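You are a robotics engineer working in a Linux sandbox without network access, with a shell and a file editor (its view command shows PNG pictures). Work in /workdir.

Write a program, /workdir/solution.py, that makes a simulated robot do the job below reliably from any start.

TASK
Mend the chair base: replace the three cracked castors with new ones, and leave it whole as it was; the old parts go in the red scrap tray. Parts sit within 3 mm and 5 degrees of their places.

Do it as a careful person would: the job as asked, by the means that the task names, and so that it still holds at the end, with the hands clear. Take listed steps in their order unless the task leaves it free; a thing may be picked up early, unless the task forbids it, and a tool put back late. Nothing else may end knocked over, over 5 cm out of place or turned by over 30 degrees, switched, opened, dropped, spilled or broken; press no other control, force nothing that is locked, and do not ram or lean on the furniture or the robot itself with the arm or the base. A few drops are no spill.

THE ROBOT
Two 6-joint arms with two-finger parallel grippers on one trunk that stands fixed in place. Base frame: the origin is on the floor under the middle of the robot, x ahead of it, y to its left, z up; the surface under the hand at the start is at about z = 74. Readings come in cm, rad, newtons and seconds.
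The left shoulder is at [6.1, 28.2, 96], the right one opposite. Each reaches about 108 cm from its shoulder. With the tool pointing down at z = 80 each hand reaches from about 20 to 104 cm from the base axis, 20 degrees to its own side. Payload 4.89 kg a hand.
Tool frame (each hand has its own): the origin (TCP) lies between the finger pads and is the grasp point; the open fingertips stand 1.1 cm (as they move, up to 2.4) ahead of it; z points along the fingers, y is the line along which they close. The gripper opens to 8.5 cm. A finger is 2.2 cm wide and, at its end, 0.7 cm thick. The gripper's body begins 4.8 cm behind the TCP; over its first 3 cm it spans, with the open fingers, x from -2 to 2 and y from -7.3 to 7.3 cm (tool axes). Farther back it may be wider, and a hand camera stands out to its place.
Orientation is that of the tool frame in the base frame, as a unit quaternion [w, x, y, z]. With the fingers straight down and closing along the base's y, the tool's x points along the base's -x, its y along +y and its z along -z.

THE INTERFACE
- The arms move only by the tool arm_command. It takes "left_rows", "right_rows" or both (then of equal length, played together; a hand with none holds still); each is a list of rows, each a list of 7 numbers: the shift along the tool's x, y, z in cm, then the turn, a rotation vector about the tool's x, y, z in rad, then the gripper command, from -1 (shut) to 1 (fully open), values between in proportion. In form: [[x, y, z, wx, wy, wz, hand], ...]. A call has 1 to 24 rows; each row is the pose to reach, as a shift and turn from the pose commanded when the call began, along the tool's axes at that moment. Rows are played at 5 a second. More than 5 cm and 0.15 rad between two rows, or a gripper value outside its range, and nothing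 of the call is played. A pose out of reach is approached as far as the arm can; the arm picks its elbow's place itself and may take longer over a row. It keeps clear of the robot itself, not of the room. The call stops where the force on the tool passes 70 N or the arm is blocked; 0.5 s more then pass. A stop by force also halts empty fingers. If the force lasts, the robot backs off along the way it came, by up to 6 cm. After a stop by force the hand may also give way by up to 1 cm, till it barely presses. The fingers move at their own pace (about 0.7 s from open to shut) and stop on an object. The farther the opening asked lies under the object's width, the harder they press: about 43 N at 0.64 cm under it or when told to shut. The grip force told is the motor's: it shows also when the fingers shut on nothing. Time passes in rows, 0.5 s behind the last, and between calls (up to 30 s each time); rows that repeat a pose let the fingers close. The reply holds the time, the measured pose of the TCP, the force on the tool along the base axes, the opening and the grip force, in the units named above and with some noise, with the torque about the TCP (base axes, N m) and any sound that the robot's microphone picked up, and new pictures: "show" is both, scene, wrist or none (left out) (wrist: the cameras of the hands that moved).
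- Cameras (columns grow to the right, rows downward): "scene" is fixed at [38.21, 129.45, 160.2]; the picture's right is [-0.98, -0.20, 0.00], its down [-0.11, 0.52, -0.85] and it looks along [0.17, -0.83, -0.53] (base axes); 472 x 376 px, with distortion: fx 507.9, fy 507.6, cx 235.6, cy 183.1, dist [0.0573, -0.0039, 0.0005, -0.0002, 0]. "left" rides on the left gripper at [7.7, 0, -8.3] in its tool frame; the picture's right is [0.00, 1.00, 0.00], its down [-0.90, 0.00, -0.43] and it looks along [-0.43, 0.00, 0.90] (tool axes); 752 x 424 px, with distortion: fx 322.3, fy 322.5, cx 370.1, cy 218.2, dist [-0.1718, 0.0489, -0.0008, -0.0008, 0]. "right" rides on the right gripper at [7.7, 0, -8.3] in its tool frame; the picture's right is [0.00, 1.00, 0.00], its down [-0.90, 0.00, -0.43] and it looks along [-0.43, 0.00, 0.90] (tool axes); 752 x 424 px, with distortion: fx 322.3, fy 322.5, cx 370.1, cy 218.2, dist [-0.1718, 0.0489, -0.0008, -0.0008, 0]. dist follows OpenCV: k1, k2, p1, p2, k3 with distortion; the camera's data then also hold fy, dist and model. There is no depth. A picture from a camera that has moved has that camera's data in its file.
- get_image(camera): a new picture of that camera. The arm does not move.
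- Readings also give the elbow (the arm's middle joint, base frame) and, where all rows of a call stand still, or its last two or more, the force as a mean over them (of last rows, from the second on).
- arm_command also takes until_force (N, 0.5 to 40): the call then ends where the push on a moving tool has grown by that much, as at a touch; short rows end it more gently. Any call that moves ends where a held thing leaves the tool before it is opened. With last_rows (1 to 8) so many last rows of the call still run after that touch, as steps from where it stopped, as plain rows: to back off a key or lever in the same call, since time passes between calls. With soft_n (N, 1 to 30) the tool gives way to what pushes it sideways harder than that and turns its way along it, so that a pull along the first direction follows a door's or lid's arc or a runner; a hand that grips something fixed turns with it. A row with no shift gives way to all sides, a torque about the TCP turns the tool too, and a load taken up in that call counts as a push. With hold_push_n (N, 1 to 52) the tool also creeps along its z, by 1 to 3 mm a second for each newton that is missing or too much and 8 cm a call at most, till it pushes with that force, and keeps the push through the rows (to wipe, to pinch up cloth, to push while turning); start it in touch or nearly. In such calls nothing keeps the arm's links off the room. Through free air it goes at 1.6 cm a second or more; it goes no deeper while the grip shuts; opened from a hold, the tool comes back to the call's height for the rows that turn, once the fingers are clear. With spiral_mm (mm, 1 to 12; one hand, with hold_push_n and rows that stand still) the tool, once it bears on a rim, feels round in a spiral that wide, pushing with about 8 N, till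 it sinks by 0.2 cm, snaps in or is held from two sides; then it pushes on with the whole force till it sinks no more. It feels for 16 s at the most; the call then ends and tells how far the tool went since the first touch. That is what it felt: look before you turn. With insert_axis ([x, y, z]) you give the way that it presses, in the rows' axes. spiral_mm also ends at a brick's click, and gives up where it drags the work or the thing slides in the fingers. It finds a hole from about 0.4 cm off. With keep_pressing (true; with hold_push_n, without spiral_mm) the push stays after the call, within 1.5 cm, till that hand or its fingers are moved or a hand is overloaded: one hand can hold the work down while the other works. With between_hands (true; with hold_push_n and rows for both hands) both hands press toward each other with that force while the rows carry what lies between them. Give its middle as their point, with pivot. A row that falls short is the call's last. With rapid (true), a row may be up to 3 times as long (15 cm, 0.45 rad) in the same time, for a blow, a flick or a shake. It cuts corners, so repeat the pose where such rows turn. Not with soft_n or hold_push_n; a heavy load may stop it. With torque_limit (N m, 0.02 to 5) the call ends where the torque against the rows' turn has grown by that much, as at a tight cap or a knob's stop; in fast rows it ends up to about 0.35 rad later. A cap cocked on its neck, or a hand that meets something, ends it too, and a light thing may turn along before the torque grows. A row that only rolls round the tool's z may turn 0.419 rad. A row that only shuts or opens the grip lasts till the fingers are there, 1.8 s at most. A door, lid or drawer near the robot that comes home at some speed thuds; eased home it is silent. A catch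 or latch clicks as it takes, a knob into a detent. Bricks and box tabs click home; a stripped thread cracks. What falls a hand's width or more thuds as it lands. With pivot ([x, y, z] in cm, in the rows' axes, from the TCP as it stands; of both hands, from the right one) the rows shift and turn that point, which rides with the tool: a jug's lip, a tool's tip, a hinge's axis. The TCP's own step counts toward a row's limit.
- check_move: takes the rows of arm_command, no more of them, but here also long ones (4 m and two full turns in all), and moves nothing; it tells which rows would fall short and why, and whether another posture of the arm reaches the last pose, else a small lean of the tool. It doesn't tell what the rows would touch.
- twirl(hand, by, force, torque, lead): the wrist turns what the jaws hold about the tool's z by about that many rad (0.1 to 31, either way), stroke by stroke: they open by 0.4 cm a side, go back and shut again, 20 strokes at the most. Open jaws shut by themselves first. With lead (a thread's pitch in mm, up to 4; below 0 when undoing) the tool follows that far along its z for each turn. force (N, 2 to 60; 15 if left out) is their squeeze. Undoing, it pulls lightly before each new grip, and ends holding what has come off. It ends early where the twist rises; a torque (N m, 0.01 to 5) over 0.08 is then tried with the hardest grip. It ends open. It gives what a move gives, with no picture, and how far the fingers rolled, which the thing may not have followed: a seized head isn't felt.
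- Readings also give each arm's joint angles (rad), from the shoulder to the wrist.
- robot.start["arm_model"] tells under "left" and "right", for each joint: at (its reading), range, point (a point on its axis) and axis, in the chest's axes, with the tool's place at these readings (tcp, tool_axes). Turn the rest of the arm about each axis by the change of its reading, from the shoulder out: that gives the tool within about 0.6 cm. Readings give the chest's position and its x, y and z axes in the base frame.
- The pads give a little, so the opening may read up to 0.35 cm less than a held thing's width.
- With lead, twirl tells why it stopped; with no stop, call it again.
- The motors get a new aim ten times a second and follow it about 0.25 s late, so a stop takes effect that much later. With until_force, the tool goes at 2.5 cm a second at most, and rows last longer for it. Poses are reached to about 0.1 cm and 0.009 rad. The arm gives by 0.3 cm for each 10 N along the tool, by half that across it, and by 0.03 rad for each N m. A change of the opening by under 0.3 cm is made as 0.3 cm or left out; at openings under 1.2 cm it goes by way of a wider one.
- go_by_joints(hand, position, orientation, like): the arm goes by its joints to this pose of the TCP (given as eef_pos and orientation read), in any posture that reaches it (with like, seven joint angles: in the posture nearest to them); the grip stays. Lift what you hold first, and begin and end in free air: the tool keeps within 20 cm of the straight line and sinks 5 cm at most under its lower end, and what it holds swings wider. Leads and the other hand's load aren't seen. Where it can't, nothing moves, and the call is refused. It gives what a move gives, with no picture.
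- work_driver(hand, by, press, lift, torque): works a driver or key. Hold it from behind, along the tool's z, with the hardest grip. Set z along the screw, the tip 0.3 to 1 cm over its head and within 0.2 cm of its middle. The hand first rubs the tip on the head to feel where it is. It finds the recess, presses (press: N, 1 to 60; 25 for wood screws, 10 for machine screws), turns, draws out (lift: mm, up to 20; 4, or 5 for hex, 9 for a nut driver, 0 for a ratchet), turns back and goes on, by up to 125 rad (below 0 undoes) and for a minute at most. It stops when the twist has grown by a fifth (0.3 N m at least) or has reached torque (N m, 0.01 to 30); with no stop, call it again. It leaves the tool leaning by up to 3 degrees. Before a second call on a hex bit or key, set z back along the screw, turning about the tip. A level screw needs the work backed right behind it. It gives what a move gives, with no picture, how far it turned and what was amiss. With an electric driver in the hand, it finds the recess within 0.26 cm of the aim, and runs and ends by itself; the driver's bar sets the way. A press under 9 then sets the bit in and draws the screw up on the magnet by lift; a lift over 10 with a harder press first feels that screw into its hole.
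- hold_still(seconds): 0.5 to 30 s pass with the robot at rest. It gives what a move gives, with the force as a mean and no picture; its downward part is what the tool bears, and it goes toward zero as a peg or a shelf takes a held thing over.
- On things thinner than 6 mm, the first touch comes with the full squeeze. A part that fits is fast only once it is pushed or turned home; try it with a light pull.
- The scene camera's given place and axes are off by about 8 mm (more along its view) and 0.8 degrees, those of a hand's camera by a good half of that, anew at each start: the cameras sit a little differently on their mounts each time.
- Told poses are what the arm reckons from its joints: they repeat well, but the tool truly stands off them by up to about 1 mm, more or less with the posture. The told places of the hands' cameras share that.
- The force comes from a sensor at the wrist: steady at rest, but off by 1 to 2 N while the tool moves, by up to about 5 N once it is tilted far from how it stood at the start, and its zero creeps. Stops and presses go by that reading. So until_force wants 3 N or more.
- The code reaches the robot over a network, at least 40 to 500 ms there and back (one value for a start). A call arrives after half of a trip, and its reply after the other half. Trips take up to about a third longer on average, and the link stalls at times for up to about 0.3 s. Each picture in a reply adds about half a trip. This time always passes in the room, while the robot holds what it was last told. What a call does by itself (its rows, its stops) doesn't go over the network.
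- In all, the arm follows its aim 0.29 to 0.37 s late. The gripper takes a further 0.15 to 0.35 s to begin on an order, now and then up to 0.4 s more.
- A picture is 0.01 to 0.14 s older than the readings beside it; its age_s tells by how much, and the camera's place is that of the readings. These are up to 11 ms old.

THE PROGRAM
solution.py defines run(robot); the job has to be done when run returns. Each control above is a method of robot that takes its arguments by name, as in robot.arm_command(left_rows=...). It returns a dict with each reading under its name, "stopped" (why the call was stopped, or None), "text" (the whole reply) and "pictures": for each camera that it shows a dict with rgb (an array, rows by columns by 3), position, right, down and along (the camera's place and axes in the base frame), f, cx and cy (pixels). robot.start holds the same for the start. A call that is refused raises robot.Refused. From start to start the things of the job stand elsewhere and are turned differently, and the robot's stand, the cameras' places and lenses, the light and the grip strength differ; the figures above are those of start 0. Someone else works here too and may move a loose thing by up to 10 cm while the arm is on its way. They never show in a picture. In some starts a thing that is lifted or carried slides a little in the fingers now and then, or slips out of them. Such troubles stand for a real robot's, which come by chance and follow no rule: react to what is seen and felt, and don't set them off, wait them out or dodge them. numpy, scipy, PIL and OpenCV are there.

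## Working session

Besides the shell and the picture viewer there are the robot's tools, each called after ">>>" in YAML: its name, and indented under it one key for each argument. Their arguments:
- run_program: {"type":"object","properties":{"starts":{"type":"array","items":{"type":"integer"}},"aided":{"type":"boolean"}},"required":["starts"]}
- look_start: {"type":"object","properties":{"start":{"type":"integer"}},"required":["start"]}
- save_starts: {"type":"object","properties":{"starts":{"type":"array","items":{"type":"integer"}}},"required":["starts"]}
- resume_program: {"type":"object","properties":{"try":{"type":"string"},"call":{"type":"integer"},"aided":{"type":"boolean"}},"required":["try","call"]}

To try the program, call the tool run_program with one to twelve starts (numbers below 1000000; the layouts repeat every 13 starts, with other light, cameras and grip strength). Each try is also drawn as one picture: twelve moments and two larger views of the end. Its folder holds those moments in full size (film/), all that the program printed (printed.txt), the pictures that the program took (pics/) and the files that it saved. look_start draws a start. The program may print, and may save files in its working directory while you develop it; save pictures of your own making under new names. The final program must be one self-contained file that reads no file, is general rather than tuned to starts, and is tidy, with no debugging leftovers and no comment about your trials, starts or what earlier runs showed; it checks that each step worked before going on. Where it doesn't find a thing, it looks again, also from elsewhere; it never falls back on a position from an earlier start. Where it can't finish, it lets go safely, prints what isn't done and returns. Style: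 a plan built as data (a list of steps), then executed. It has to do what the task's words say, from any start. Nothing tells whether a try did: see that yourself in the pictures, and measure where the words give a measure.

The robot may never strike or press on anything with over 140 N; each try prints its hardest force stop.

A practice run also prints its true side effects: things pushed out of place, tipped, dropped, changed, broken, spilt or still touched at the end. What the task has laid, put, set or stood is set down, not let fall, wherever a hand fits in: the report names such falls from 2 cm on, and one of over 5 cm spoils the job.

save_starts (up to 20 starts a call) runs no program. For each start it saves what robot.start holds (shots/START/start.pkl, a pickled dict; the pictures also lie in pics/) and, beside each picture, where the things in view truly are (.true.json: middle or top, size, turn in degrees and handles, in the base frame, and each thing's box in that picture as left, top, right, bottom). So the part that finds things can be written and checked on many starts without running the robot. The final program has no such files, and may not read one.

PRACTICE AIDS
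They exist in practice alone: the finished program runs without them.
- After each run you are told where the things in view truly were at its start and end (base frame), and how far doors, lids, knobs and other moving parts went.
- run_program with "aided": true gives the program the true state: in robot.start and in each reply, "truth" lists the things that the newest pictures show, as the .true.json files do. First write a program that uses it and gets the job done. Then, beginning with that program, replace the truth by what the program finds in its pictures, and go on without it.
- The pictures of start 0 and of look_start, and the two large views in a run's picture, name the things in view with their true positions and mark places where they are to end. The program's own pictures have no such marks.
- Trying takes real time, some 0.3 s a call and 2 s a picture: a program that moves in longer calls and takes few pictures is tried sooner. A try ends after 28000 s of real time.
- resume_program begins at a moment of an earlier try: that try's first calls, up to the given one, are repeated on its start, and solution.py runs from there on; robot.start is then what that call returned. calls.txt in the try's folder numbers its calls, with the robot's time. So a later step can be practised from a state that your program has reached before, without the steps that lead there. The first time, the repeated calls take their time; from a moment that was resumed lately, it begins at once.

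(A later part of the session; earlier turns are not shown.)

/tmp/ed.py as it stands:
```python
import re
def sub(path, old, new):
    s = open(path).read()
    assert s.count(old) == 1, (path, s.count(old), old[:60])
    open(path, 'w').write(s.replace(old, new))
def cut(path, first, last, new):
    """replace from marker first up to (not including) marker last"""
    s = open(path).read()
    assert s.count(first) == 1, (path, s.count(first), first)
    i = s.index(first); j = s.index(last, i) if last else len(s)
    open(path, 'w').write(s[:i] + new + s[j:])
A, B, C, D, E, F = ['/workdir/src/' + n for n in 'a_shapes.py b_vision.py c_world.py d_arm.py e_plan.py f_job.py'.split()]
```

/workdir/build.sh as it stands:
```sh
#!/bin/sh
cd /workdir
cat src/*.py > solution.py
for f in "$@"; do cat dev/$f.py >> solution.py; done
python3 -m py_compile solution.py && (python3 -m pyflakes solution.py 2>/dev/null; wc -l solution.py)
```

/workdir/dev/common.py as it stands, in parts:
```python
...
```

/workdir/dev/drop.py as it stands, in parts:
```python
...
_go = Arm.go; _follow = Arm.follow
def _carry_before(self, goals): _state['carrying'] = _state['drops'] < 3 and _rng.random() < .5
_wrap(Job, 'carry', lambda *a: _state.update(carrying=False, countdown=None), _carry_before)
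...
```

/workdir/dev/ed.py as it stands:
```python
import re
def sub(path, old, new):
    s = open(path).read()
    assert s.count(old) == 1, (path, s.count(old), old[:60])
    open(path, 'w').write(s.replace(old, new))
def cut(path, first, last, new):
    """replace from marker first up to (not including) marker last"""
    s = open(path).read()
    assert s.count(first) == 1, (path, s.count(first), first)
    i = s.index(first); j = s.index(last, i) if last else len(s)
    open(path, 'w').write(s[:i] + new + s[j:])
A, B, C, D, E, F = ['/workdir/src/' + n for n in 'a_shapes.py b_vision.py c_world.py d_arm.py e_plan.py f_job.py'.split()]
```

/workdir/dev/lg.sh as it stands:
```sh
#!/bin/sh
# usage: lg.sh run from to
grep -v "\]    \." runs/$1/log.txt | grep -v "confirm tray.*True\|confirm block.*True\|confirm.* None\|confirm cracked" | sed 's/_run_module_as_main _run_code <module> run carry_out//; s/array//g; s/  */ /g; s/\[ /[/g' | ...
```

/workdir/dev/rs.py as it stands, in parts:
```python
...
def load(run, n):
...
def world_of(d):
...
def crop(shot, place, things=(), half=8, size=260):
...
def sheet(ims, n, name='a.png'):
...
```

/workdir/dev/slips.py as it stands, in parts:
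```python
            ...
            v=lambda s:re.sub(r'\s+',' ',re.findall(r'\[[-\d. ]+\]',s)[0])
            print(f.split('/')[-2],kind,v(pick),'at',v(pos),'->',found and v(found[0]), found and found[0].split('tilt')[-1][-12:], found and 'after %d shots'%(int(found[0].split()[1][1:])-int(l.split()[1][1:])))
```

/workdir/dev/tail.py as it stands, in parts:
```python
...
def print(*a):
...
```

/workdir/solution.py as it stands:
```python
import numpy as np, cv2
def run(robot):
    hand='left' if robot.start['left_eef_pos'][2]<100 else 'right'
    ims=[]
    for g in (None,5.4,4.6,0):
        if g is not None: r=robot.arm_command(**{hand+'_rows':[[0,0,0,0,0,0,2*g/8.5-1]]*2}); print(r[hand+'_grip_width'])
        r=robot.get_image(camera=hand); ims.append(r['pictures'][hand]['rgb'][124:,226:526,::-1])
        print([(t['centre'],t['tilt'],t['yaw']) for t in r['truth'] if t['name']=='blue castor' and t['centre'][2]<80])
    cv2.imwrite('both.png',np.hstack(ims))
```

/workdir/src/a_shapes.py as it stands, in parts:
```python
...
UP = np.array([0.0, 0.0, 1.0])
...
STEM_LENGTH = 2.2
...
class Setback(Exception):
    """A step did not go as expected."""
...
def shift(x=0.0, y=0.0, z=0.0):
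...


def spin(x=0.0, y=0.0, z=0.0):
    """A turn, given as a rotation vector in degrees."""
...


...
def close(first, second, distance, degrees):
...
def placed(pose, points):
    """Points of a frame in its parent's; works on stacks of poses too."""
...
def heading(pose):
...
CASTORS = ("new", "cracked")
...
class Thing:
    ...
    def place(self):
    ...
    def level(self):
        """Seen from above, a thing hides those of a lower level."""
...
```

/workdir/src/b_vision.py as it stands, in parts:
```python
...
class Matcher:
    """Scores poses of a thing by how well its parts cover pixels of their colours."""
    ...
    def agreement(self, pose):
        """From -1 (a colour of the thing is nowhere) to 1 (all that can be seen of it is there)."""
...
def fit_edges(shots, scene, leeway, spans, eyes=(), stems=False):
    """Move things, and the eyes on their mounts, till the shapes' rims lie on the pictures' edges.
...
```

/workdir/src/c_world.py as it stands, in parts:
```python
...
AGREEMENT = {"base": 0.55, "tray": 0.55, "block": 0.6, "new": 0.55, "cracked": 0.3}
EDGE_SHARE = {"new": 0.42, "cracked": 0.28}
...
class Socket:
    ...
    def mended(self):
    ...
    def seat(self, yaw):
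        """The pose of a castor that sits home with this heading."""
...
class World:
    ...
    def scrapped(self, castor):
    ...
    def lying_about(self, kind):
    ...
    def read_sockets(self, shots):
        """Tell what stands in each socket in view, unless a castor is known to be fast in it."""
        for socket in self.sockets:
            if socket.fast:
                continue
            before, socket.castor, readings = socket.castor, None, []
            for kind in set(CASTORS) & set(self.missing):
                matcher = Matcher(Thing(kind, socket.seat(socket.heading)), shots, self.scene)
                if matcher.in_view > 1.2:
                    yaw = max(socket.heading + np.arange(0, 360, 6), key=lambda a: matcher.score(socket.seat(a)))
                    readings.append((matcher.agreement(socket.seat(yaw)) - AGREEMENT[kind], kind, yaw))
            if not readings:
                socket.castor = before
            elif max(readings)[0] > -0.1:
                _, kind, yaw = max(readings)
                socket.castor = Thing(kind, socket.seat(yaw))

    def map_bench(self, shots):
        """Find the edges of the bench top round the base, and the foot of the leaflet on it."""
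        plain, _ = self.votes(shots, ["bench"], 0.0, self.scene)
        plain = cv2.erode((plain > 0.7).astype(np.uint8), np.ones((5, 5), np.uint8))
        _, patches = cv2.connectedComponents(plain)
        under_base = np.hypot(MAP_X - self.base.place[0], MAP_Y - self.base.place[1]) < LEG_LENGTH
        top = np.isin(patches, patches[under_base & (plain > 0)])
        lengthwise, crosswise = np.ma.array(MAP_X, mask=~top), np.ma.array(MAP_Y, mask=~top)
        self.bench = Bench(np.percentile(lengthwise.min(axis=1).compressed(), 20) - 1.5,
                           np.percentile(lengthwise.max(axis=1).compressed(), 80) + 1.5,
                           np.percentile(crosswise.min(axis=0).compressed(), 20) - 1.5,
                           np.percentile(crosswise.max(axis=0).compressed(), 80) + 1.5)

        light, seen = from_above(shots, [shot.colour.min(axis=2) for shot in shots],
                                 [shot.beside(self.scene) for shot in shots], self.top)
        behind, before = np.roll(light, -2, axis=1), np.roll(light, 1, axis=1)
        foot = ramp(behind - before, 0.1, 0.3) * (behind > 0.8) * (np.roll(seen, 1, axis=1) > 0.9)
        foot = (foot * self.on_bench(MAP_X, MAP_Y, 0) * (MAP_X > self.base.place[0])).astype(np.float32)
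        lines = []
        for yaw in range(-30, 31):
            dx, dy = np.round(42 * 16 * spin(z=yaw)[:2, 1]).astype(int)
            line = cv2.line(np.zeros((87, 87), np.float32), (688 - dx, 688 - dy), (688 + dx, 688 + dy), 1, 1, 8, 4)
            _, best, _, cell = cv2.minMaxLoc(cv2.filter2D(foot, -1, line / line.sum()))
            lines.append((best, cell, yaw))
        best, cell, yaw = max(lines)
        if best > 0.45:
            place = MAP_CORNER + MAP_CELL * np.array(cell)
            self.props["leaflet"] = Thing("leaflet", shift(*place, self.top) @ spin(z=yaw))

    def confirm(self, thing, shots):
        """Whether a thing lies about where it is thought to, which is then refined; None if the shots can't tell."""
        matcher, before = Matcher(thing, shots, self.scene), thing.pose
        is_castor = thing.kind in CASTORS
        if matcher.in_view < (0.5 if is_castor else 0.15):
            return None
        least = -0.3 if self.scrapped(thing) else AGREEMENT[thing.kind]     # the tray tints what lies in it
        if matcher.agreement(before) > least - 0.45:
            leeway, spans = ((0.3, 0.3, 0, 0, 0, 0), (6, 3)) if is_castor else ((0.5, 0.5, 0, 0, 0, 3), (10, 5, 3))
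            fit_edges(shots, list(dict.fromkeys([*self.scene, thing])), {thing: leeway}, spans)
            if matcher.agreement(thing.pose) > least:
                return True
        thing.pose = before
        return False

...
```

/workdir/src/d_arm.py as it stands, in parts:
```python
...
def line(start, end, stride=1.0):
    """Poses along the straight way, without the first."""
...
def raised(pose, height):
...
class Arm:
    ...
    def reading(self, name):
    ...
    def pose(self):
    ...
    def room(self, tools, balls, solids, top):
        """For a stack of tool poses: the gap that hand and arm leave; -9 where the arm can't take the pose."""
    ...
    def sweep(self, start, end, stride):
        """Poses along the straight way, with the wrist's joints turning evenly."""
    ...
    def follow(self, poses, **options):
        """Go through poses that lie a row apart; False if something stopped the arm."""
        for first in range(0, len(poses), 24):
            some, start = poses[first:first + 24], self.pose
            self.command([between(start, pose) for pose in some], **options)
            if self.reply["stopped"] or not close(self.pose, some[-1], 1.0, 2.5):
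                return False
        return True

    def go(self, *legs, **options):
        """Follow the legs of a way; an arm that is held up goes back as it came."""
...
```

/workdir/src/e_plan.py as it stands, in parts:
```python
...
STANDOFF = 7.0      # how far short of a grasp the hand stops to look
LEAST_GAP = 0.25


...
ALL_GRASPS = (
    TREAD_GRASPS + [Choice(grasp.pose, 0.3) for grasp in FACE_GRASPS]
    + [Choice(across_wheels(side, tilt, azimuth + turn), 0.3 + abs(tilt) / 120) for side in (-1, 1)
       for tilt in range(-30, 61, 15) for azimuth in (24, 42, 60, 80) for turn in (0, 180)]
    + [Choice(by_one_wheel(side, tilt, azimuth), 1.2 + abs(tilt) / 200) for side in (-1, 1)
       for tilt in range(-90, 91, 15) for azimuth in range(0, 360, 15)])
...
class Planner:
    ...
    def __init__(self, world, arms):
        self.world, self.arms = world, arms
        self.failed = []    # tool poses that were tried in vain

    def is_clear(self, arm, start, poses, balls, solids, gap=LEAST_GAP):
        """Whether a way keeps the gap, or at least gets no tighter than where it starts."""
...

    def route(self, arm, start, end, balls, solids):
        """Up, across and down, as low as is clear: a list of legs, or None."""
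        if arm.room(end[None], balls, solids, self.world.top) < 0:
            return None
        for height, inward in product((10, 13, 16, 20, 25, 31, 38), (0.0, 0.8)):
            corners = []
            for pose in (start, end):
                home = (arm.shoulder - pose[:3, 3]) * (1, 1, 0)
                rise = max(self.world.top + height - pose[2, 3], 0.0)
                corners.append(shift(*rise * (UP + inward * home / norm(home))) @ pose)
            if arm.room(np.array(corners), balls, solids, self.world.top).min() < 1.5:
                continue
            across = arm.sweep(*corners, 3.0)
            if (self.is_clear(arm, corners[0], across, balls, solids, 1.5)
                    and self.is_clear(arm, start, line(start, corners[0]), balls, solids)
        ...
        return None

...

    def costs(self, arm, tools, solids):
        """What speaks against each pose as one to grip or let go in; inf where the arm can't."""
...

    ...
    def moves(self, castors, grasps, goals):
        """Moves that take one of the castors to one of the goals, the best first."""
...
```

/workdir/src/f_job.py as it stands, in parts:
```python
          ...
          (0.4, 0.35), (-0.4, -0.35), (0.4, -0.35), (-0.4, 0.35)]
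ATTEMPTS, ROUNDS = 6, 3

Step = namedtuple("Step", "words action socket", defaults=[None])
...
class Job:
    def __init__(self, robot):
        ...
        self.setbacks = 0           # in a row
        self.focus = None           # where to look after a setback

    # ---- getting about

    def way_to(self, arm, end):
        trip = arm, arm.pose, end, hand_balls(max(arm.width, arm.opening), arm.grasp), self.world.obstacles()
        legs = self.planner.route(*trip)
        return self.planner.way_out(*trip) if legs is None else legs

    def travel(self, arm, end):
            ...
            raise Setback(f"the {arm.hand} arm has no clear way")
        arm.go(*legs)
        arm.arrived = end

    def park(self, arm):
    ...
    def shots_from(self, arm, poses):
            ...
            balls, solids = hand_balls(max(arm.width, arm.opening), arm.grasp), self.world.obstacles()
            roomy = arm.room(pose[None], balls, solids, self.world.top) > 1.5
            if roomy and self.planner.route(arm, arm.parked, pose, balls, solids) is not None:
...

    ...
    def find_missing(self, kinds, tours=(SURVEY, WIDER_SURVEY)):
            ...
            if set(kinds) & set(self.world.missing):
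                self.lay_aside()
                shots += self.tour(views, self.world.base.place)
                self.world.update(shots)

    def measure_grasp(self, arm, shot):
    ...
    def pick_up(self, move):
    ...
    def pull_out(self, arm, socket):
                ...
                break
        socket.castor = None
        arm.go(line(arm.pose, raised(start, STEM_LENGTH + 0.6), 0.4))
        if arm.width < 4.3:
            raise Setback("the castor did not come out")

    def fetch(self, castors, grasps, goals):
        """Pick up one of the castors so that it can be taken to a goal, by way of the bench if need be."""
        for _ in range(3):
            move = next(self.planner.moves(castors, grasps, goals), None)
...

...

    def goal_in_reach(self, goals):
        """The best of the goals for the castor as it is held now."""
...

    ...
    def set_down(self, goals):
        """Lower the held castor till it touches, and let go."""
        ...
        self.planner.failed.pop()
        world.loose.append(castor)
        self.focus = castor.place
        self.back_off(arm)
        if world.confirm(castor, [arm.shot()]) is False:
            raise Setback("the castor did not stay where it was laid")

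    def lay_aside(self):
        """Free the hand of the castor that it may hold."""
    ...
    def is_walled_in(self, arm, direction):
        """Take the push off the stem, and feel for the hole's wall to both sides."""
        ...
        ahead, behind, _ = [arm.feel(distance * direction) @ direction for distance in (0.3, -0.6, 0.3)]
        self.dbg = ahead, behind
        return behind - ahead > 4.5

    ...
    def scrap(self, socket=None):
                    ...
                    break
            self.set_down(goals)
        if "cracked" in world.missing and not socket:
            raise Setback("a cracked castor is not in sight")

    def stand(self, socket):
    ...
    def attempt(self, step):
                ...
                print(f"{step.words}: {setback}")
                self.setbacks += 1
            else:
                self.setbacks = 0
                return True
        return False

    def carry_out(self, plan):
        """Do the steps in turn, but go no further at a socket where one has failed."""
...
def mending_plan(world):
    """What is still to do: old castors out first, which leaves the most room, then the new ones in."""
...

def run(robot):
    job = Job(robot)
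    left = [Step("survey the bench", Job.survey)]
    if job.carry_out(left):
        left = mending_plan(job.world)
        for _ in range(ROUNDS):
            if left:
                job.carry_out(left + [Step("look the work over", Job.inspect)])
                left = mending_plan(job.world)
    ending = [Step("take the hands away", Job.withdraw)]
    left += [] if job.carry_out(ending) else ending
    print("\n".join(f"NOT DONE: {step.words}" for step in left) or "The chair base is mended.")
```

```bash
cd /workdir && cat > /tmp/e6.py <<'EOF'
exec(open('/workdir/dev/ed.py').read())
cut(C, '''            before, socket.castor, readings = socket.castor, None, []''', '''    def map_bench(self''', '''            before, socket.castor, readings = socket.castor, None, []
            for kind in set(CASTORS) & set(self.missing):
                castor = Thing(kind, socket.seat(socket.heading))
                matcher = Matcher(castor, shots, self.scene)
                if matcher.in_view > 1.2:
                    castor.pose = max(map(socket.seat, socket.heading + np.arange(0, 360, 6)), key=matcher.score)
                    _, share = fit_edges(shots, [*self.scene, castor], {castor: (0.1, 0.1, 0.1, 0, 0, 5)}, (4, 2))
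                    lead = matcher.agreement(castor.pose) - AGREEMENT[kind]
                    castor.pose = socket.seat(heading(castor.pose))
                    readings.append((lead, castor) if lead > -0.2 and share > EDGE_SHARE[kind] else (-np.inf, None))
            _, socket.castor = max(readings, key=lambda reading: reading[0], default=(0.0, before))

''')
sub(E, '''(24, 42, 60, 80) for turn in (0, 180)]''', '''(24, 40, 55, 68) for turn in (0, 180)]''')
sub(E, '''        self.failed = []    # tool poses that were tried in vain
''', '''        self.failed = []        # tool poses that were tried in vain
        self.berth = BERTH      # the gap kept when crossing over things
''')
sub(E, '''LEAST_GAP = 0.25
''', '''LEAST_GAP, BERTH, WIDE_BERTH = 0.25, 1.5, 4.0
''')
sub(E, '''self.world.top).min() < 1.5:''', '''self.world.top).min() < self.berth:''')
sub(E, '''across, balls, solids, 1.5)''', '''across, balls, solids, self.berth)''')
sub(F, '''self.world.top) > 1.5''', '''self.world.top) > BERTH''')
sub(F, '''        arm.go(*legs)
        arm.arrived = end
''', '''        arm.go(*legs)
        arm.arrived = end
''')
sub(D, '''        """Go through poses that lie a row apart; False if something stopped the arm."""
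''', '''        """Go through poses that lie a row apart; False if something stopped the arm."""
        if self.grasp is not None:      # a castor may have slid and stand out farther than reckoned
            options.setdefault("until_force", 12)
''')
cut(F, '''        socket.castor = None
        arm.go(line(arm.pose, raised(start, STEM_LENGTH''', '''    def fetch(self''', '''        arm.go(line(arm.pose, raised(start, STEM_LENGTH + 0.6), 0.4))
        if arm.width < 4.3 or self.is_walled_in(arm, start[:3, 1]):
            arm.follow(line(arm.pose, start, 0.2), until_force=4)
            raise Setback("the castor did not come out")
        socket.castor = None

''')
sub(F, '''        world.loose.append(castor)
        self.focus = castor.place
''', '''        world.loose.append(castor)
        self.seen_to.append(castor)
        self.focus = castor.place
''')
sub(F, '''        self.focus = None           # where to look after a setback
''', '''        self.focus = None           # where to look after a setback
        self.seen_to = []           # castors that need not be set down again
''')
sub(F, '''                else:
                    break
            self.set_down(goals)
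''', '''                elif not self.pick_up_fallen(goals):
                    break
            self.set_down(goals)
''')
sub(F, '''    def goal_in_reach(self, goals):''', '''    def pick_up_fallen(self, goals):
        """Take up a cracked castor that fell into the tray, to set it down properly; whether there was one to take."""
        fallen = [castor for castor in self.world.loose if self.world.scrapped(castor) and castor not in self.seen_to]
        move = next(self.planner.moves(fallen, ALL_GRASPS, goals), None)
        self.seen_to += [move.castor] if move else fallen
        if move:
            self.pick_up(move)
        return move is not None

    def goal_in_reach(self, goals):''')
sub(F, '''        self.lay_aside()
        self.fetch(world.lying_about("new")''', '''        self.lay_aside()
        if not world.lying_about("new"):
            raise Setback("no new castor is in sight")
        self.fetch(world.lying_about("new")''')
sub(F, '''                self.setbacks += 1
            else:
                self.setbacks = 0
''', '''                self.setbacks += 1
                self.planner.berth = WIDE_BERTH if isinstance(setback, HeldUp) else BERTH
            else:
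                self.setbacks, self.planner.berth = 0, BERTH
''')
sub(F, '''ATTEMPTS, ROUNDS = 6, 3''', '''ATTEMPTS, ROUNDS = 5, 3''')
EOF
python3 /tmp/e6.py; grep -h WALL runs/014_*/log.txt | python3 -c "
import sys,re
v=[[float(x) for x in re.findall(r'-?\d+\.\d*',l.split('WALL')[1])] for l in sys.stdin]; print(sorted(round(b-a,1) for a,b in v))"; ./build.sh tail drop
```

```text
[9.0, 9.3, 10.7, 10.7, 10.8, 10.9, 10.9, 11.1, 11.2, 11.3, 11.5, 11.6, 11.6, 11.6, 12.0, 12.1, 12.1, 12.2, 12.5, 12.7, 12.8, 12.9, 12.9, 13.0, 13.0, 13.2, 13.2, 13.4, 13.7, 13.8, 14.5, 14.8, 15.9]
1797 solution.py
```

```bash
cd /workdir && sed -i "s/_state\['drops'\] < 3 and _rng.random() < .5/_state['drops'] < 2 and _rng.random() < .3/" dev/drop.py && ./build.sh tail drop && cp -r src src_v2
```

```text
1797 solution.py
```

>>> run_program:
  starts: [45,46,47,48,49,50,51,52,53,54,55,56]
  aided: true

```text
start 45: the program ran to its end; ended at 932 s after 364 calls; force stops 0; side effects: none; picture: runs/018_start45/film.png
truly, at the start (base frame, cm): blue castor middle [66.6, 23.5, 76.3], turned -18.0 degrees; blue castor middle [40.2, 18.6, 76.3], turned -14.0 degrees; blue castor middle [85.1, -3.9, 84.3], turned -90.0 degrees; blue castor middle [85.1, 23.9, 84.3], turned -90.0 degrees; blue castor middle [39.9, 32.2, 76.3], turned -89.0 degrees; cracked castor middle [42.4, 10.0, 84.3], turned -90.0 degrees; cracked castor middle [58.7, -12.4, 84.3], turned -90.0 degrees; cracked castor middle [58.7, 32.4, 84.3], turned -90.0 degrees; scrap tray top [52.0, -28.5, 74.4], turned -90.0 degrees; castor block middle [45.8, 40.0, 75.4], turned -90.0 degrees; red scrap tray middle [52.0, -28.5, 76.7], turned -90.0 degrees
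truly, at the end (base frame, cm): blue castor middle [58.7, 32.4, 84.3], turned -91.0 degrees; blue castor middle [58.7, -12.4, 84.3], turned -89.0 degrees; blue castor middle [85.1, -3.9, 84.3], turned -90.0 degrees; blue castor middle [85.1, 23.9, 84.3], turned -90.0 degrees; blue castor middle [42.4, 10.0, 84.3], turned -90.0 degrees; cracked castor middle [58.6, -25.4, 76.0], turned 150.0 degrees; cracked castor middle [45.0, -34.5, 76.7], turned -10.0 degrees; cracked castor middle [45.4, -25.9, 76.0], turned -30.0 degrees; scrap tray top [52.0, -28.7, 74.4], turned -90.0 degrees
The chair base is mended. (13)

start 46: the program ran to its end; ended at 1264 s after 470 calls; force stops 0; side effects: none; picture: runs/018_start46/film.png
truly, at the start (base frame, cm): blue castor middle [51.9, 50.4, 76.3], turned -13.0 degrees; blue castor middle [58.8, 5.2, 76.3], turned 54.0 degrees; blue castor middle [95.1, -13.9, 84.3], turned -90.0 degrees; blue castor middle [95.1, 13.9, 84.3], turned -90.0 degrees; blue castor middle [76.2, 14.6, 76.3], turned -176.0 degrees; cracked castor middle [52.4, 0.0, 84.3], turned -90.0 degrees; cracked castor middle [68.7, -22.4, 84.3], turned -90.0 degrees; cracked castor middle [68.7, 22.4, 84.3], turned -90.0 degrees; scrap tray top [62.0, -38.5, 74.4], turned -90.0 degrees; castor block middle [58.8, 23.9, 75.4], turned -100.0 degrees; red scrap tray middle [62.0, -38.5, 76.7], turned -90.0 degrees
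truly, at the end (base frame, cm): blue castor middle [52.4, 0.0, 84.3], turned -90.0 degrees; blue castor middle [68.7, 22.5, 84.3], turned -90.0 degrees; blue castor middle [95.1, -13.9, 84.3], turned -90.0 degrees; blue castor middle [95.1, 13.9, 84.3], turned -90.0 degrees; blue castor middle [68.7, -22.4, 84.3], turned -90.0 degrees; cracked castor middle [68.2, -43.7, 77.3], turned -91.0 degrees; cracked castor middle [55.4, -35.5, 76.0], turned -150.0 degrees; cracked castor middle [68.8, -35.8, 76.0], turned 31.0 degrees; scrap tray top [62.0, -38.6, 74.4], turned -90.0 degrees
The chair base is mended. (18)

start 47: the program ran to its end; ended at 2979 s after 1224 calls; force stops 0; side effects: castor on the floor; picture: runs/018_start47/film.png
truly, at the start (base frame, cm): blue castor middle [75.5, 17.3, 76.3], turned 168.0 degrees; blue castor middle [74.2, 32.4, 76.3], turned -68.0 degrees; blue castor middle [90.1, -13.9, 84.3], turned -90.0 degrees; blue castor middle [90.1, 13.9, 84.3], turned -90.0 degrees; blue castor middle [47.9, 9.1, 76.3], turned -123.0 degrees; cracked castor middle [47.4, 0.0, 84.3], turned -90.0 degrees; cracked castor middle [63.7, -22.4, 84.3], turned -90.0 degrees; cracked castor middle [63.7, 22.4, 84.3], turned -90.0 degrees; scrap tray top [72.9, -30.6, 74.4], turned -34.0 degrees; red scrap tray middle [72.9, -30.6, 76.7], turned -34.0 degrees; castor block middle [50.8, 30.0, 75.4], turned -90.0 degrees
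truly, at the end (base frame, cm): blue castor middle [47.4, 0.0, 84.3], turned -90.0 degrees; blue castor middle [63.7, -22.4, 84.3], turned -90.0 degrees; blue castor middle [90.1, -13.9, 84.3], turned -90.0 degrees; blue castor middle [90.1, 13.9, 84.3], turned -90.0 degrees; blue castor middle [-7.0, 71.5, 2.3], turned 145.0 degrees; cracked castor middle [74.0, -23.2, 76.0], turned -155.0 degrees; cracked castor middle [66.5, -34.2, 76.0], turned -94.0 degrees; cracked castor middle [74.4, -34.5, 76.0], turned -124.0 degrees; scrap tray top [72.9, -30.6, 74.4], turned -34.0 degrees
NOT DONE: stand a new castor in leg 2
NOT DONE: press the castor of leg 2 home (27)

start 48: the program ran to its end; ended at 910 s after 354 calls; force stops 0; side effects: none; picture: runs/018_start48/film.png
truly, at the start (base frame, cm): blue castor middle [44.7, 45.1, 76.3], turned 153.0 degrees; blue castor middle [51.8, 30.1, 76.3], turned 42.0 degrees; blue castor middle [80.1, -18.9, 84.3], turned -90.0 degrees; blue castor middle [80.1, 8.9, 84.3], turned -90.0 degrees; blue castor middle [43.5, 5.9, 76.3], turned -180.0 degrees; cracked castor middle [37.4, -5.0, 84.3], turned -90.0 degrees; cracked castor middle [53.7, -27.4, 84.3], turned -90.0 degrees; cracked castor middle [53.7, 17.4, 84.3], turned -90.0 degrees; scrap tray top [47.0, -43.5, 74.4], turned -90.0 degrees; chair base leaflet middle [80.0, 34.8, 87.3], turned -91.0 degrees; castor block middle [40.8, 25.0, 75.4], turned -90.0 degrees; red scrap tray middle [47.0, -43.5, 76.7], turned -90.0 degrees
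truly, at the end (base frame, cm): blue castor middle [53.7, -27.4, 84.3], turned -89.0 degrees; blue castor middle [53.7, 17.5, 84.3], turned -89.0 degrees; blue castor middle [80.1, -18.9, 84.3], turned -90.0 degrees; blue castor middle [80.1, 8.9, 84.3], turned -90.0 degrees; blue castor middle [37.4, -5.0, 84.3], turned -91.0 degrees; cracked castor middle [53.6, -46.7, 76.0], turned 30.0 degrees; cracked castor middle [40.3, -40.2, 76.0], turned -150.0 degrees; cracked castor middle [49.2, -39.8, 76.0], turned 0.0 degrees; scrap tray top [47.0, -43.5, 74.4], turned -90.0 degrees
The chair base is mended. (13)

start 49: the program ran to its end; ended at 842 s after 313 calls; force stops 0; side effects: none; picture: runs/018_start49/film.png
truly, at the start (base frame, cm): blue castor middle [86.5, 32.2, 76.3], turned -71.0 degrees; blue castor middle [62.5, 44.2, 76.3], turned 57.0 degrees; blue castor middle [95.1, -8.9, 84.3], turned -90.0 degrees; blue castor middle [95.1, 18.9, 84.3], turned -90.0 degrees; blue castor middle [77.1, 21.0, 76.3], turned 22.0 degrees; cracked castor middle [52.4, 5.0, 84.3], turned -90.0 degrees; cracked castor middle [68.7, -17.4, 84.3], turned -90.0 degrees; cracked castor middle [68.7, 27.4, 84.3], turned -90.0 degrees; scrap tray top [62.0, -33.5, 74.4], turned -90.0 degrees; castor block middle [55.4, 36.4, 75.4], turned -93.0 degrees; red scrap tray middle [62.0, -33.5, 76.7], turned -90.0 degrees
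truly, at the end (base frame, cm): blue castor middle [68.7, -17.5, 84.3], turned -91.0 degrees; blue castor middle [68.7, 27.4, 84.3], turned -91.0 degrees; blue castor middle [95.1, -8.9, 84.3], turned -90.0 degrees; blue castor middle [95.1, 18.9, 84.3], turned -90.0 degrees; blue castor middle [52.4, 5.0, 84.3], turned -90.0 degrees; cracked castor middle [68.7, -30.2, 76.0], turned 150.0 degrees; cracked castor middle [55.4, -30.3, 76.0], turned -150.0 degrees; cracked castor middle [64.4, -36.9, 76.0], turned -180.0 degrees; scrap tray top [62.0, -33.5, 74.4], turned -90.0 degrees
The chair base is mended. (11)

start 50: the program ran to its end; ended at 991 s after 404 calls; force stops 0; side effects: none; picture: runs/018_start50/film.png
truly, at the start (base frame, cm): blue castor middle [47.2, 55.1, 76.3], turned -158.0 degrees; blue castor middle [65.9, 18.1, 76.3], turned -22.0 degrees; blue castor middle [85.1, -8.9, 84.3], turned -90.0 degrees; blue castor middle [85.1, 18.9, 84.3], turned -90.0 degrees; blue castor middle [57.5, 36.7, 76.3], turned -144.0 degrees; cracked castor middle [42.4, 5.0, 84.3], turned -90.0 degrees; cracked castor middle [58.7, -17.4, 84.3], turned -90.0 degrees; cracked castor middle [58.7, 27.4, 84.3], turned -90.0 degrees; scrap tray top [64.5, -22.2, 74.4], turned 136.0 degrees; red scrap tray middle [64.5, -22.2, 76.7], turned 136.0 degrees; castor block middle [45.8, 35.0, 75.4], turned -90.0 degrees; chair base leaflet middle [92.9, 44.3, 87.3], turned -91.0 degrees
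truly, at the end (base frame, cm): blue castor middle [58.7, -17.5, 84.3], turned -90.0 degrees; blue castor middle [58.7, 27.4, 84.3], turned -90.0 degrees; blue castor middle [85.1, -8.9, 84.3], turned -90.0 degrees; blue castor middle [85.1, 18.9, 84.3], turned -90.0 degrees; blue castor middle [42.4, 5.0, 84.3], turned -90.0 degrees; cracked castor middle [61.3, -30.5, 76.0], turned 43.0 degrees; cracked castor middle [67.6, -13.7, 77.3], turned -127.0 degrees; cracked castor middle [70.8, -21.5, 76.0], turned -134.0 degrees; scrap tray top [64.7, -22.4, 74.4], turned 136.0 degrees
The chair base is mended. (16)

start 51: the program ran to its end; ended at 1207 s after 461 calls; force stops 0; side effects: none; picture: runs/018_start51/film.png
truly, at the start (base frame, cm): blue castor middle [58.5, 43.0, 76.3], turned 166.0 degrees; blue castor middle [51.8, 6.4, 76.3], turned 58.0 degrees; blue castor middle [85.1, -13.9, 84.3], turned -90.0 degrees; blue castor middle [85.1, 13.9, 84.3], turned -90.0 degrees; blue castor middle [57.2, 31.3, 76.3], turned 79.0 degrees; cracked castor middle [42.4, 0.0, 84.3], turned -90.0 degrees; cracked castor middle [58.7, -22.4, 84.3], turned -90.0 degrees; cracked castor middle [58.7, 22.4, 84.3], turned -90.0 degrees; scrap tray top [52.0, -38.5, 74.4], turned -90.0 degrees; chair base leaflet middle [92.9, 39.0, 87.3], turned -90.0 degrees; castor block middle [45.8, 30.0, 75.4], turned -90.0 degrees; red scrap tray middle [52.0, -38.5, 76.7], turned -90.0 degrees
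truly, at the end (base frame, cm): blue castor middle [58.7, -22.5, 84.3], turned -90.0 degrees; blue castor middle [58.7, 22.5, 84.3], turned -89.0 degrees; blue castor middle [85.1, -13.9, 84.3], turned -90.0 degrees; blue castor middle [85.1, 13.9, 84.3], turned -90.0 degrees; blue castor middle [42.4, 0.0, 84.3], turned -89.0 degrees; cracked castor middle [58.7, -41.6, 76.0], turned 30.0 degrees; cracked castor middle [45.4, -35.2, 76.0], turned -150.0 degrees; cracked castor middle [49.7, -42.1, 76.0], turned -180.0 degrees; scrap tray top [52.0, -38.5, 74.4], turned -90.0 degrees
The chair base is mended. (14)

start 52: the program ran to its end; ended at 926 s after 402 calls; force stops 0; side effects: none; picture: runs/018_start52/film.png
truly, at the start (base frame, cm): blue castor middle [69.1, 48.8, 76.3], turned -36.0 degrees; blue castor middle [49.5, 16.0, 76.3], turned 172.0 degrees; blue castor middle [90.1, -8.9, 84.3], turned -90.0 degrees; blue castor middle [90.1, 18.9, 84.3], turned -90.0 degrees; blue castor middle [52.3, -5.6, 76.3], turned -162.0 degrees; cracked castor middle [47.4, 5.0, 84.3], turned -90.0 degrees; cracked castor middle [63.7, -17.4, 84.3], turned -90.0 degrees; cracked castor middle [63.7, 27.4, 84.3], turned -90.0 degrees; scrap tray top [57.0, -33.5, 74.4], turned -90.0 degrees; castor block middle [50.8, 35.0, 75.4], turned -90.0 degrees; chair base leaflet middle [94.8, 44.4, 87.3], turned -93.0 degrees; red scrap tray middle [57.0, -33.5, 76.7], turned -90.0 degrees
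truly, at the end (base frame, cm): blue castor middle [63.7, -17.5, 84.3], turned -91.0 degrees; blue castor middle [63.7, 27.4, 84.3], turned -91.0 degrees; blue castor middle [90.1, -8.9, 84.3], turned -90.0 degrees; blue castor middle [90.1, 18.9, 84.3], turned -90.0 degrees; blue castor middle [47.4, 5.0, 84.3], turned -89.0 degrees; cracked castor middle [63.5, -36.9, 76.0], turned 30.0 degrees; cracked castor middle [48.7, -30.3, 77.3], turned 1.0 degrees; cracked castor middle [52.4, -37.5, 76.0], turned -180.0 degrees; scrap tray top [57.0, -33.6, 74.4], turned -90.0 degrees
The chair base is mended. (14)

start 53: the program ran to its end; ended at 870 s after 378 calls; force stops 0; side effects: none; picture: runs/018_start53/film.png
truly, at the start (base frame, cm): blue castor middle [53.3, 32.1, 76.3], turned -26.0 degrees; blue castor middle [43.9, 27.7, 78.1], turned 97.0 degrees; blue castor middle [85.1, -13.9, 84.3], turned -90.0 degrees; blue castor middle [85.1, 13.9, 84.3], turned -90.0 degrees; blue castor middle [72.6, 18.4, 76.3], turned -144.0 degrees; cracked castor middle [42.4, 0.0, 84.3], turned -90.0 degrees; cracked castor middle [58.7, -22.4, 84.3], turned -90.0 degrees; cracked castor middle [58.7, 22.4, 84.3], turned -90.0 degrees; scrap tray top [57.8, -32.3, 74.4], turned -56.0 degrees; red scrap tray middle [57.8, -32.3, 76.7], turned -56.0 degrees; castor block middle [42.4, 32.3, 75.4], turned -96.0 degrees
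truly, at the end (base frame, cm): blue castor middle [42.4, 0.0, 84.3], turned -90.0 degrees; blue castor middle [58.7, 22.4, 84.3], turned -91.0 degrees; blue castor middle [85.1, -13.9, 84.3], turned -90.0 degrees; blue castor middle [85.1, 13.9, 84.3], turned -90.0 degrees; blue castor middle [58.7, -22.5, 84.3], turned -90.0 degrees; cracked castor middle [65.2, -31.4, 76.0], turned 63.0 degrees; cracked castor middle [50.4, -33.3, 76.0], turned -117.0 degrees; cracked castor middle [57.8, -36.6, 76.0], turned -147.0 degrees; scrap tray top [57.8, -32.3, 74.4], turned -56.0 degrees
The chair base is mended. (15)

start 54: the program ran to its end; ended at 794 s after 320 calls; force stops 0; side effects: none; picture: runs/018_start54/film.png
truly, at the start (base frame, cm): blue castor middle [42.6, 4.3, 76.3], turned -14.0 degrees; blue castor middle [70.4, 9.5, 76.3], turned 29.0 degrees; blue castor middle [85.1, -18.8, 84.3], turned -90.0 degrees; blue castor middle [85.1, 8.9, 84.3], turned -90.0 degrees; blue castor middle [52.2, 2.8, 76.3], turned 59.0 degrees; cracked castor middle [42.4, -5.0, 84.3], turned -90.0 degrees; cracked castor middle [58.7, -27.4, 84.3], turned -90.0 degrees; cracked castor middle [58.7, 17.5, 84.3], turned -90.0 degrees; scrap tray top [64.0, -36.5, 74.4], turned -145.0 degrees; castor block middle [45.8, 25.0, 75.4], turned -90.0 degrees; red scrap tray middle [64.0, -36.5, 76.7], turned -145.0 degrees
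truly, at the end (base frame, cm): blue castor middle [58.7, -27.4, 84.3], turned -89.0 degrees; blue castor middle [42.4, -5.0, 84.3], turned -90.0 degrees; blue castor middle [85.1, -18.8, 84.3], turned -90.0 degrees; blue castor middle [85.1, 8.9, 84.3], turned -90.0 degrees; blue castor middle [58.7, 17.5, 84.3], turned -90.0 degrees; cracked castor middle [57.5, -33.8, 76.0], turned -115.0 degrees; cracked castor middle [65.2, -44.0, 76.0], turned -25.0 degrees; cracked castor middle [65.3, -32.6, 76.0], turned -55.0 degrees; scrap tray top [64.0, -36.5, 74.4], turned -145.0 degrees
The chair base is mended. (12)

start 55: the program ran to its end; ended at 738 s after 310 calls; force stops 0; side effects: none; picture: runs/018_start55/film.png
truly, at the start (base frame, cm): blue castor middle [59.7, 38.8, 76.3], turned -179.0 degrees; blue castor middle [76.5, 23.5, 76.3], turned 158.0 degrees; blue castor middle [90.1, -23.9, 84.3], turned -90.0 degrees; blue castor middle [90.1, 3.9, 84.3], turned -90.0 degrees; blue castor middle [50.6, -0.4, 76.3], turned 170.0 degrees; cracked castor middle [47.4, -10.0, 84.3], turned -90.0 degrees; cracked castor middle [63.7, -32.4, 84.3], turned -90.0 degrees; cracked castor middle [63.7, 12.4, 84.3], turned -90.0 degrees; scrap tray top [57.0, -48.5, 74.4], turned -90.0 degrees; castor block middle [50.8, 20.0, 75.4], turned -90.0 degrees; chair base leaflet middle [92.8, 29.2, 87.3], turned -92.0 degrees; red scrap tray middle [57.0, -48.5, 76.7], turned -90.0 degrees
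truly, at the end (base frame, cm): blue castor middle [63.7, -32.4, 84.3], turned -90.0 degrees; blue castor middle [47.4, -10.0, 84.3], turned -90.0 degrees; blue castor middle [90.1, -23.9, 84.3], turned -90.0 degrees; blue castor middle [90.1, 3.9, 84.3], turned -90.0 degrees; blue castor middle [63.7, 12.5, 84.3], turned -90.0 degrees; cracked castor middle [66.2, -52.7, 76.7], turned -82.0 degrees; cracked castor middle [50.3, -45.0, 76.0], turned -150.0 degrees; cracked castor middle [65.3, -44.7, 76.7], turned -57.0 degrees; scrap tray top [57.0, -48.6, 74.4], turned -90.0 degrees
The chair base is mended. (13)

start 56: the program ran to its end; ended at 892 s after 362 calls; force stops 0; side effects: none; picture: runs/018_start56/film.png
truly, at the start (base frame, cm): blue castor middle [66.7, 44.5, 76.3], turned -34.0 degrees; blue castor middle [60.8, 26.0, 76.3], turned 32.0 degrees; blue castor middle [80.1, -3.8, 84.3], turned -90.0 degrees; blue castor middle [80.1, 23.9, 84.3], turned -90.0 degrees; blue castor middle [52.0, 45.8, 76.3], turned 35.0 degrees; cracked castor middle [37.4, 10.0, 84.3], turned -90.0 degrees; cracked castor middle [53.7, -12.4, 84.3], turned -90.0 degrees; cracked castor middle [53.7, 32.5, 84.3], turned -90.0 degrees; scrap tray top [47.0, -28.5, 74.4], turned -90.0 degrees; castor block middle [40.8, 40.0, 75.4], turned -90.0 degrees; red scrap tray middle [47.0, -28.5, 76.7], turned -90.0 degrees
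truly, at the end (base frame, cm): blue castor middle [53.7, -12.4, 84.3], turned -91.0 degrees; blue castor middle [53.7, 32.5, 84.3], turned -89.0 degrees; blue castor middle [80.1, -3.8, 84.3], turned -90.0 degrees; blue castor middle [80.1, 23.9, 84.3], turned -90.0 degrees; blue castor middle [37.4, 10.0, 84.3], turned -91.0 degrees; cracked castor middle [39.9, -32.3, 76.0], turned -29.0 degrees; cracked castor middle [53.1, -27.6, 77.3], turned 91.0 degrees; cracked castor middle [44.1, -25.1, 76.0], turned 1.0 degrees; scrap tray top [46.4, -28.7, 74.4], turned -89.0 degrees
The chair base is mended. (13)
```

```bash
cd /workdir && python3 - <<'EOF'
s=open('dev/slips.py').read()
s=s.replace("print(f.split('/')[-2],kind,","print(f.split('/')[-2][9:],'F' if any('FORCED' in x for x in L[i-5:i]) else 'REAL',kind[0],")
open('dev/slips.py','w').write(s)
EOF
python3 dev/slips.py 018 | sed 's/after //; s/ shots//; s/\.[0-9]*//g; s/  */ /g; s/\[ /[/g' | grep -E "REAL|^47|[0-9][0-9]$"; grep SETBACK runs/018_*/log.txt | grep -v slipped | sed 's/runs.018_start//; s/.log.txt.*SETBACK//; s/<.*attempt/</' | sort | uniq -c | cut -c1-130
```

```text
46 REAL n [54 51 76] at [54 51 86] -> [55 44 76] 146/146 4
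46 REAL n [54 -15 76] at [52 -11 87] -> [61 -8 76] 111/111 4
46 REAL n [55 44 76] at [55 43 84] -> [53 52 76] 47/49 4
47 F n [48 10 76] at [48 5 88] -> [] [] []
50 REAL n [58 37 76] at [58 37 85] -> [65 47 76] 111/111 4
50 REAL n [64 18 76] at [64 25 89] -> [64 24 76] 90/90 4
52 REAL n [50 15 76 ] at [55 5 87] -> [56 13 76] 110/111 4
      1 46 the castor did not come out < scrap fetch pick_up pull_out
      1 46 the castor no longer lies as it did < scrap fetch pick_up take_hold
     15 47 no new castor is in sight < stand
      1 50 the castor did not stay where it was laid < scrap set_down
      1 51 the castor did not come out < scrap fetch pick_up pull_out
      2 53 the castor no longer lies as it did < stand fetch shift_closer pick_up take_hold
```

```bash
cd /workdir && grep -h -B1 "SETBACK the castor did not come out" runs/018_*/log.txt | grep -v SETBACK | cut -c1-170; grep -h "WALL True" runs/018_start{46,51}/log.txt | head -3 | cut -c1-60; grep -h "WALL False" runs/018_*/log.txt | python3 -c "
import sys,re
v=[[float(x) for x in re.findall(r'-?\d+\.\d*',l.split('WALL')[1])] for l in sys.stdin]; print(sorted(round(b-a,1) for a,b in v)[::5])"; dev/lg.sh 018_start53 0 999 150 | grep -B3 -A4 "SETBACK.*no longer" | grep "confirm\|FOUND\|PICK"
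```

```text
[c37 p12 170s]    . r 15 [ 67.83 -22.47  88.82] F [0.6 0.1 0.8] w 4.68  stopped in row 4 (right hand): the force on the tool changed by as much as was asked; the commande
--
[c36 p12 177s]    . r 15 [ 57.77 -22.37  88.98] F [-0.5 -0.1 -0.4] w 4.72  stopped in row 3 (right hand): the force on the tool changed by as much as was asked; the comma
[c36 p12 168s] WALL True [-5.31  3.78]
[c210 p39 671s] WALL True [-1.9  11.57]
[c352 p63 1086s] WALL True [-5.9   3.25]
[-0.7, -0.1, 0.1, 0.3, 0.3, 0.4, 0.5, 0.9]
[c249 p31 725s] PICK left new [61.8 29.41 76.38] toolz [0.61 -0.5 0.61] goal [62. 38.5 76.33] 90
[c252 p32 731s] confirm new [61.8 29.41 76.38] False [0. 0. 0. 0. 0. 0.] err [0.03 0.02 -0.08] tilt 144.8/146
[c263 p36 754s] FOUND new [61.86 29.49 76.4 ] True err [0.09 0.08 -0.05] tilt 145.6/146
[c263 p36 755s] PICK left new [61.86 29.49 76.4 ] toolz [0.22 -0.5 0.84] goal [62. 38.5 76.33] 120
[c266 p37 763s] confirm new [61.86 29.49 76.4 ] False [0. 0. 0. 0. 0. 0.] err [0.09 0.08 -0.05] tilt 145.6/146
[c277 p41 786s] FOUND new [61.85 29.49 76.43] True err [0.08 0.08 -0.02] tilt 145.5/146
```

```bash
cd /workdir && export OMP_NUM_THREADS=1 OPENBLAS_NUM_THREADS=1 && cat > /tmp/d5.py <<'EOF'
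exec(open('/workdir/dev/rs.py').read())
ims=[]
for n in (32,37):
    s=load('018_start53',n); w=world_of(s.d); c=[c for c in w.loose if c.kind=='new' and norm(c.place[:2]-(61.8,29.4))<1][0]
    m=Matcher(c,[s],w.scene); print(m.in_view,m.agreement(c.pose), fit_edges([s],w.scene,{c:(.3,.3,0,0,0,0)},(6,3)), m.agreement(c.pose))
    ims+=[crop(s,c.place,[c],size=240,half=6)]
    s.colour=np.dstack([s.share['dark'],s.share['cap'],s.share['blue']]); ims+=[crop(s,c.place,[],size=240,half=6)]
sheet(ims,4)
EOF
python3 /tmp/d5.py
```

```text
1.0 0.5746063348018762 (np.float64(109.84031354285318), np.float64(0.6035182062794131)) 0.5244382203930487
1.0 0.5199139619484926 (np.float64(116.45049940148908), np.float64(0.6161402084734872)) 0.4841495236024162
```

View /workdir/a.png

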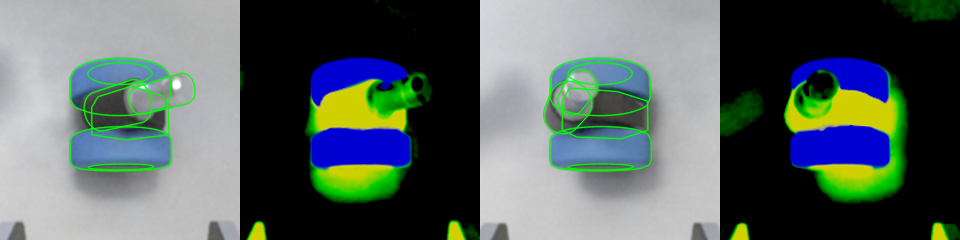

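```bash
cd /workdir && cat > /tmp/e7.py <<'EOF'
exec(open('/workdir/dev/ed.py').read())
sub(C, '''            fit_edges(shots, list(dict.fromkeys([*self.scene, thing])), {thing: leeway}, spans)
            if matcher.agreement(thing.pose) > least:
''', '''            _, share = fit_edges(shots, list(dict.fromkeys([*self.scene, thing])), {thing: leeway}, spans)
            if matcher.agreement(thing.pose) > least - 0.25 * (share > 0.5):
''')
cut(E, '''    def route(self, arm, start, end, balls, solids):''', '''    def costs(self''', '''    def corner(self, arm, pose, height, slant):
        """Where a way that begins or ends at a pose turns level."""
        rise = max(self.world.top + height - pose[2, 3], 0.0)
        if slant == "from the edge":
            return shift(max(self.world.bench.near + EDGE_BERTH - pose[0, 3], 0.0), 0, rise) @ pose
        home = (arm.shoulder - pose[:3, 3]) * (1, 1, 0)
        return shift(*rise * (UP + 0.8 * (slant == "to the shoulder") * home / norm(home))) @ pose

    def route(self, arm, start, end, balls, solids, loaded=False):
        """Up, across and down, as low as is clear, and with a load away from the bench's edge: legs, or None."""
        if arm.room(end[None], balls, solids, self.world.top) < 0:
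            return None
        slants = ["from the edge"] * loaded + ["upright", "to the shoulder"]
        for height in (10, 13, 16, 20, 25, 31, 38):
            ups, downs = [[corner for slant in slants for corner in [self.corner(arm, pose, height, slant)]
                           if arm.room(corner[None], balls, solids, self.world.top) >= self.berth
                           and self.is_clear(arm, pose, line(pose, corner), balls, solids,
                                             LEAST_GAP if slant == "upright" else 0.8)] for pose in (start, end)]
            for up, down in product(ups, downs):
                across = arm.sweep(up, down, 3.0)
                if self.is_clear(arm, up, across, balls, solids, self.berth):
                    legs = line(start, up, 2.0), across, line(down, end, 2.0)
                    return [leg for first, leg in zip((start, up, down), legs) if not close(first, leg[-1], 0.05, 0.3)]
        return None

    def way_out(self, arm, start, end, balls, solids, loaded=True):
        """A route that begins with a short, low slide, which may lead from under something."""
        slides = [shift(z=0.8)] + [shift(*placed(spin(z=yaw), np.array([far, 0, 0.8]))[0])
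                                   for far in (2.5, 5, 8) for yaw in range(0, 360, 45)]
        for slide in slides:
            poses = line(start, slide @ start, 0.5)
            if self.is_clear(arm, start, poses, balls, solids):
                legs = self.route(arm, poses[-1], end, balls, solids, loaded)
                if legs is not None:
                    return [poses, *legs]
        return None

''')
sub(E, '''LEAST_GAP, BERTH, WIDE_BERTH = 0.25, 1.5, 4.0
''', '''LEAST_GAP, BERTH, WIDE_BERTH = 0.25, 1.5, 4.0
EDGE_BERTH = 17.0   # how far inside the bench's near edge castors are carried
''')
sub(F, '''        legs = self.planner.route(*trip)
        return self.planner.way_out(*trip) if legs is None else legs
''', '''        loaded = arm.grasp is not None
        legs = None if loaded else self.planner.route(*trip)
        return self.planner.way_out(*trip, loaded) if legs is None else legs
''')
EOF
python3 /tmp/e7.py; sed -n '/def corner/,/def way_out/p' src/e_plan.py | head -5
```

```text
    def corner(self, arm, pose, height, slant):
        """Where a way that begins or ends at a pose turns level."""
        rise = max(self.world.top + height - pose[2, 3], 0.0)
        if slant == "from the edge":
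            return shift(max(self.world.bench.near + EDGE_BERTH - pose[0, 3], 0.0), 0, rise) @ pose
```

```bash
cd /workdir && cat > /tmp/e8.py <<'EOF'
exec(open('/workdir/dev/ed.py').read())
cut(E, '''    def corner(self, arm''', '''    def way_out(self''', '''    def turning_points(self, arm, pose, height, nearest, balls, solids):
        """Where a way from a pose may turn level: no nearer than some x, right above, or toward the shoulder."""
        rise = max(self.world.top + height - pose[2, 3], 0.0)
        home = (arm.shoulder - pose[:3, 3])[:2]
        asides = (max(nearest - pose[0, 3], 0.0), 0.0), (0.0, 0.0), tuple(0.8 * rise * home / norm(home))
        for aside in dict.fromkeys(asides):
            point, gap = shift(*aside, rise) @ pose, 0.8 if any(aside) else LEAST_GAP
            if (arm.room(point[None], balls, solids, self.world.top) >= self.berth
                    and self.is_clear(arm, pose, line(pose, point), balls, solids, gap)):
                yield point

    def route(self, arm, start, end, balls, solids, loaded=False):
        """Up, across and down, as low as is clear, and with a load away from the bench's edge: legs, or None."""
        if arm.room(end[None], balls, solids, self.world.top) < 0:
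            return None
        nearest = self.world.bench.near + EDGE_BERTH if loaded and not close(start, end, 12.0, 180) else 0.0
        for height in (10, 13, 16, 20, 25, 31, 38):
            points = [self.turning_points(arm, pose, height, nearest, balls, solids) for pose in (start, end)]
            for up, down in product(*points):
                across = arm.sweep(up, down, 3.0)
                if self.is_clear(arm, up, across, balls, solids, self.berth):
                    legs = line(start, up, 2.0), across, line(down, end, 2.0)
                    return [leg for first, leg in zip((start, up, down), legs) if not close(first, leg[-1], 0.05, 0.3)]
        return None

''')
cut(F, '''def run(robot):''', None, '''def run(robot):
    job = Job(robot)
    plan = [Step("survey the bench", Job.survey)]
    if job.carry_out(plan):
        plan, tried = mending_plan(job.world), []
        while plan and tried.count(plan) < 2 and len(tried) < ROUNDS:
            job.carry_out(plan + [Step("look the work over", Job.inspect)])
            plan, tried = mending_plan(job.world), tried + [plan]
    ending = [Step("take the hands away", Job.withdraw)]
    undone = plan if job.carry_out(ending) else plan + ending
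    print("\\n".join(f"NOT DONE: {step.words}" for step in undone) or "The chair base is mended.")
''')
sub(F, '''        plan, tried = mending_plan(job.world), []
        while plan and tried.count(plan) < 2 and len(tried) < ROUNDS:
            job.carry_out(plan + [Step("look the work over", Job.inspect)])
            plan, tried = mending_plan(job.world), tried + [plan]
''', '''        plan = mending_plan(job.world)
        for _ in range(ROUNDS):
            if plan:
                job.carry_out(plan + [Step("look the work over", Job.inspect)])
                plan = mending_plan(job.world)
''')
sub(F, '''        self.dbg = ahead, behind
''', '')
EOF
python3 /tmp/e8.py; ./build.sh tail; awk 'length>120{print FILENAME": "FNR": "length}' src/*.py
```

```text
1777 solution.py
src/d_arm.py: 37: 121
```

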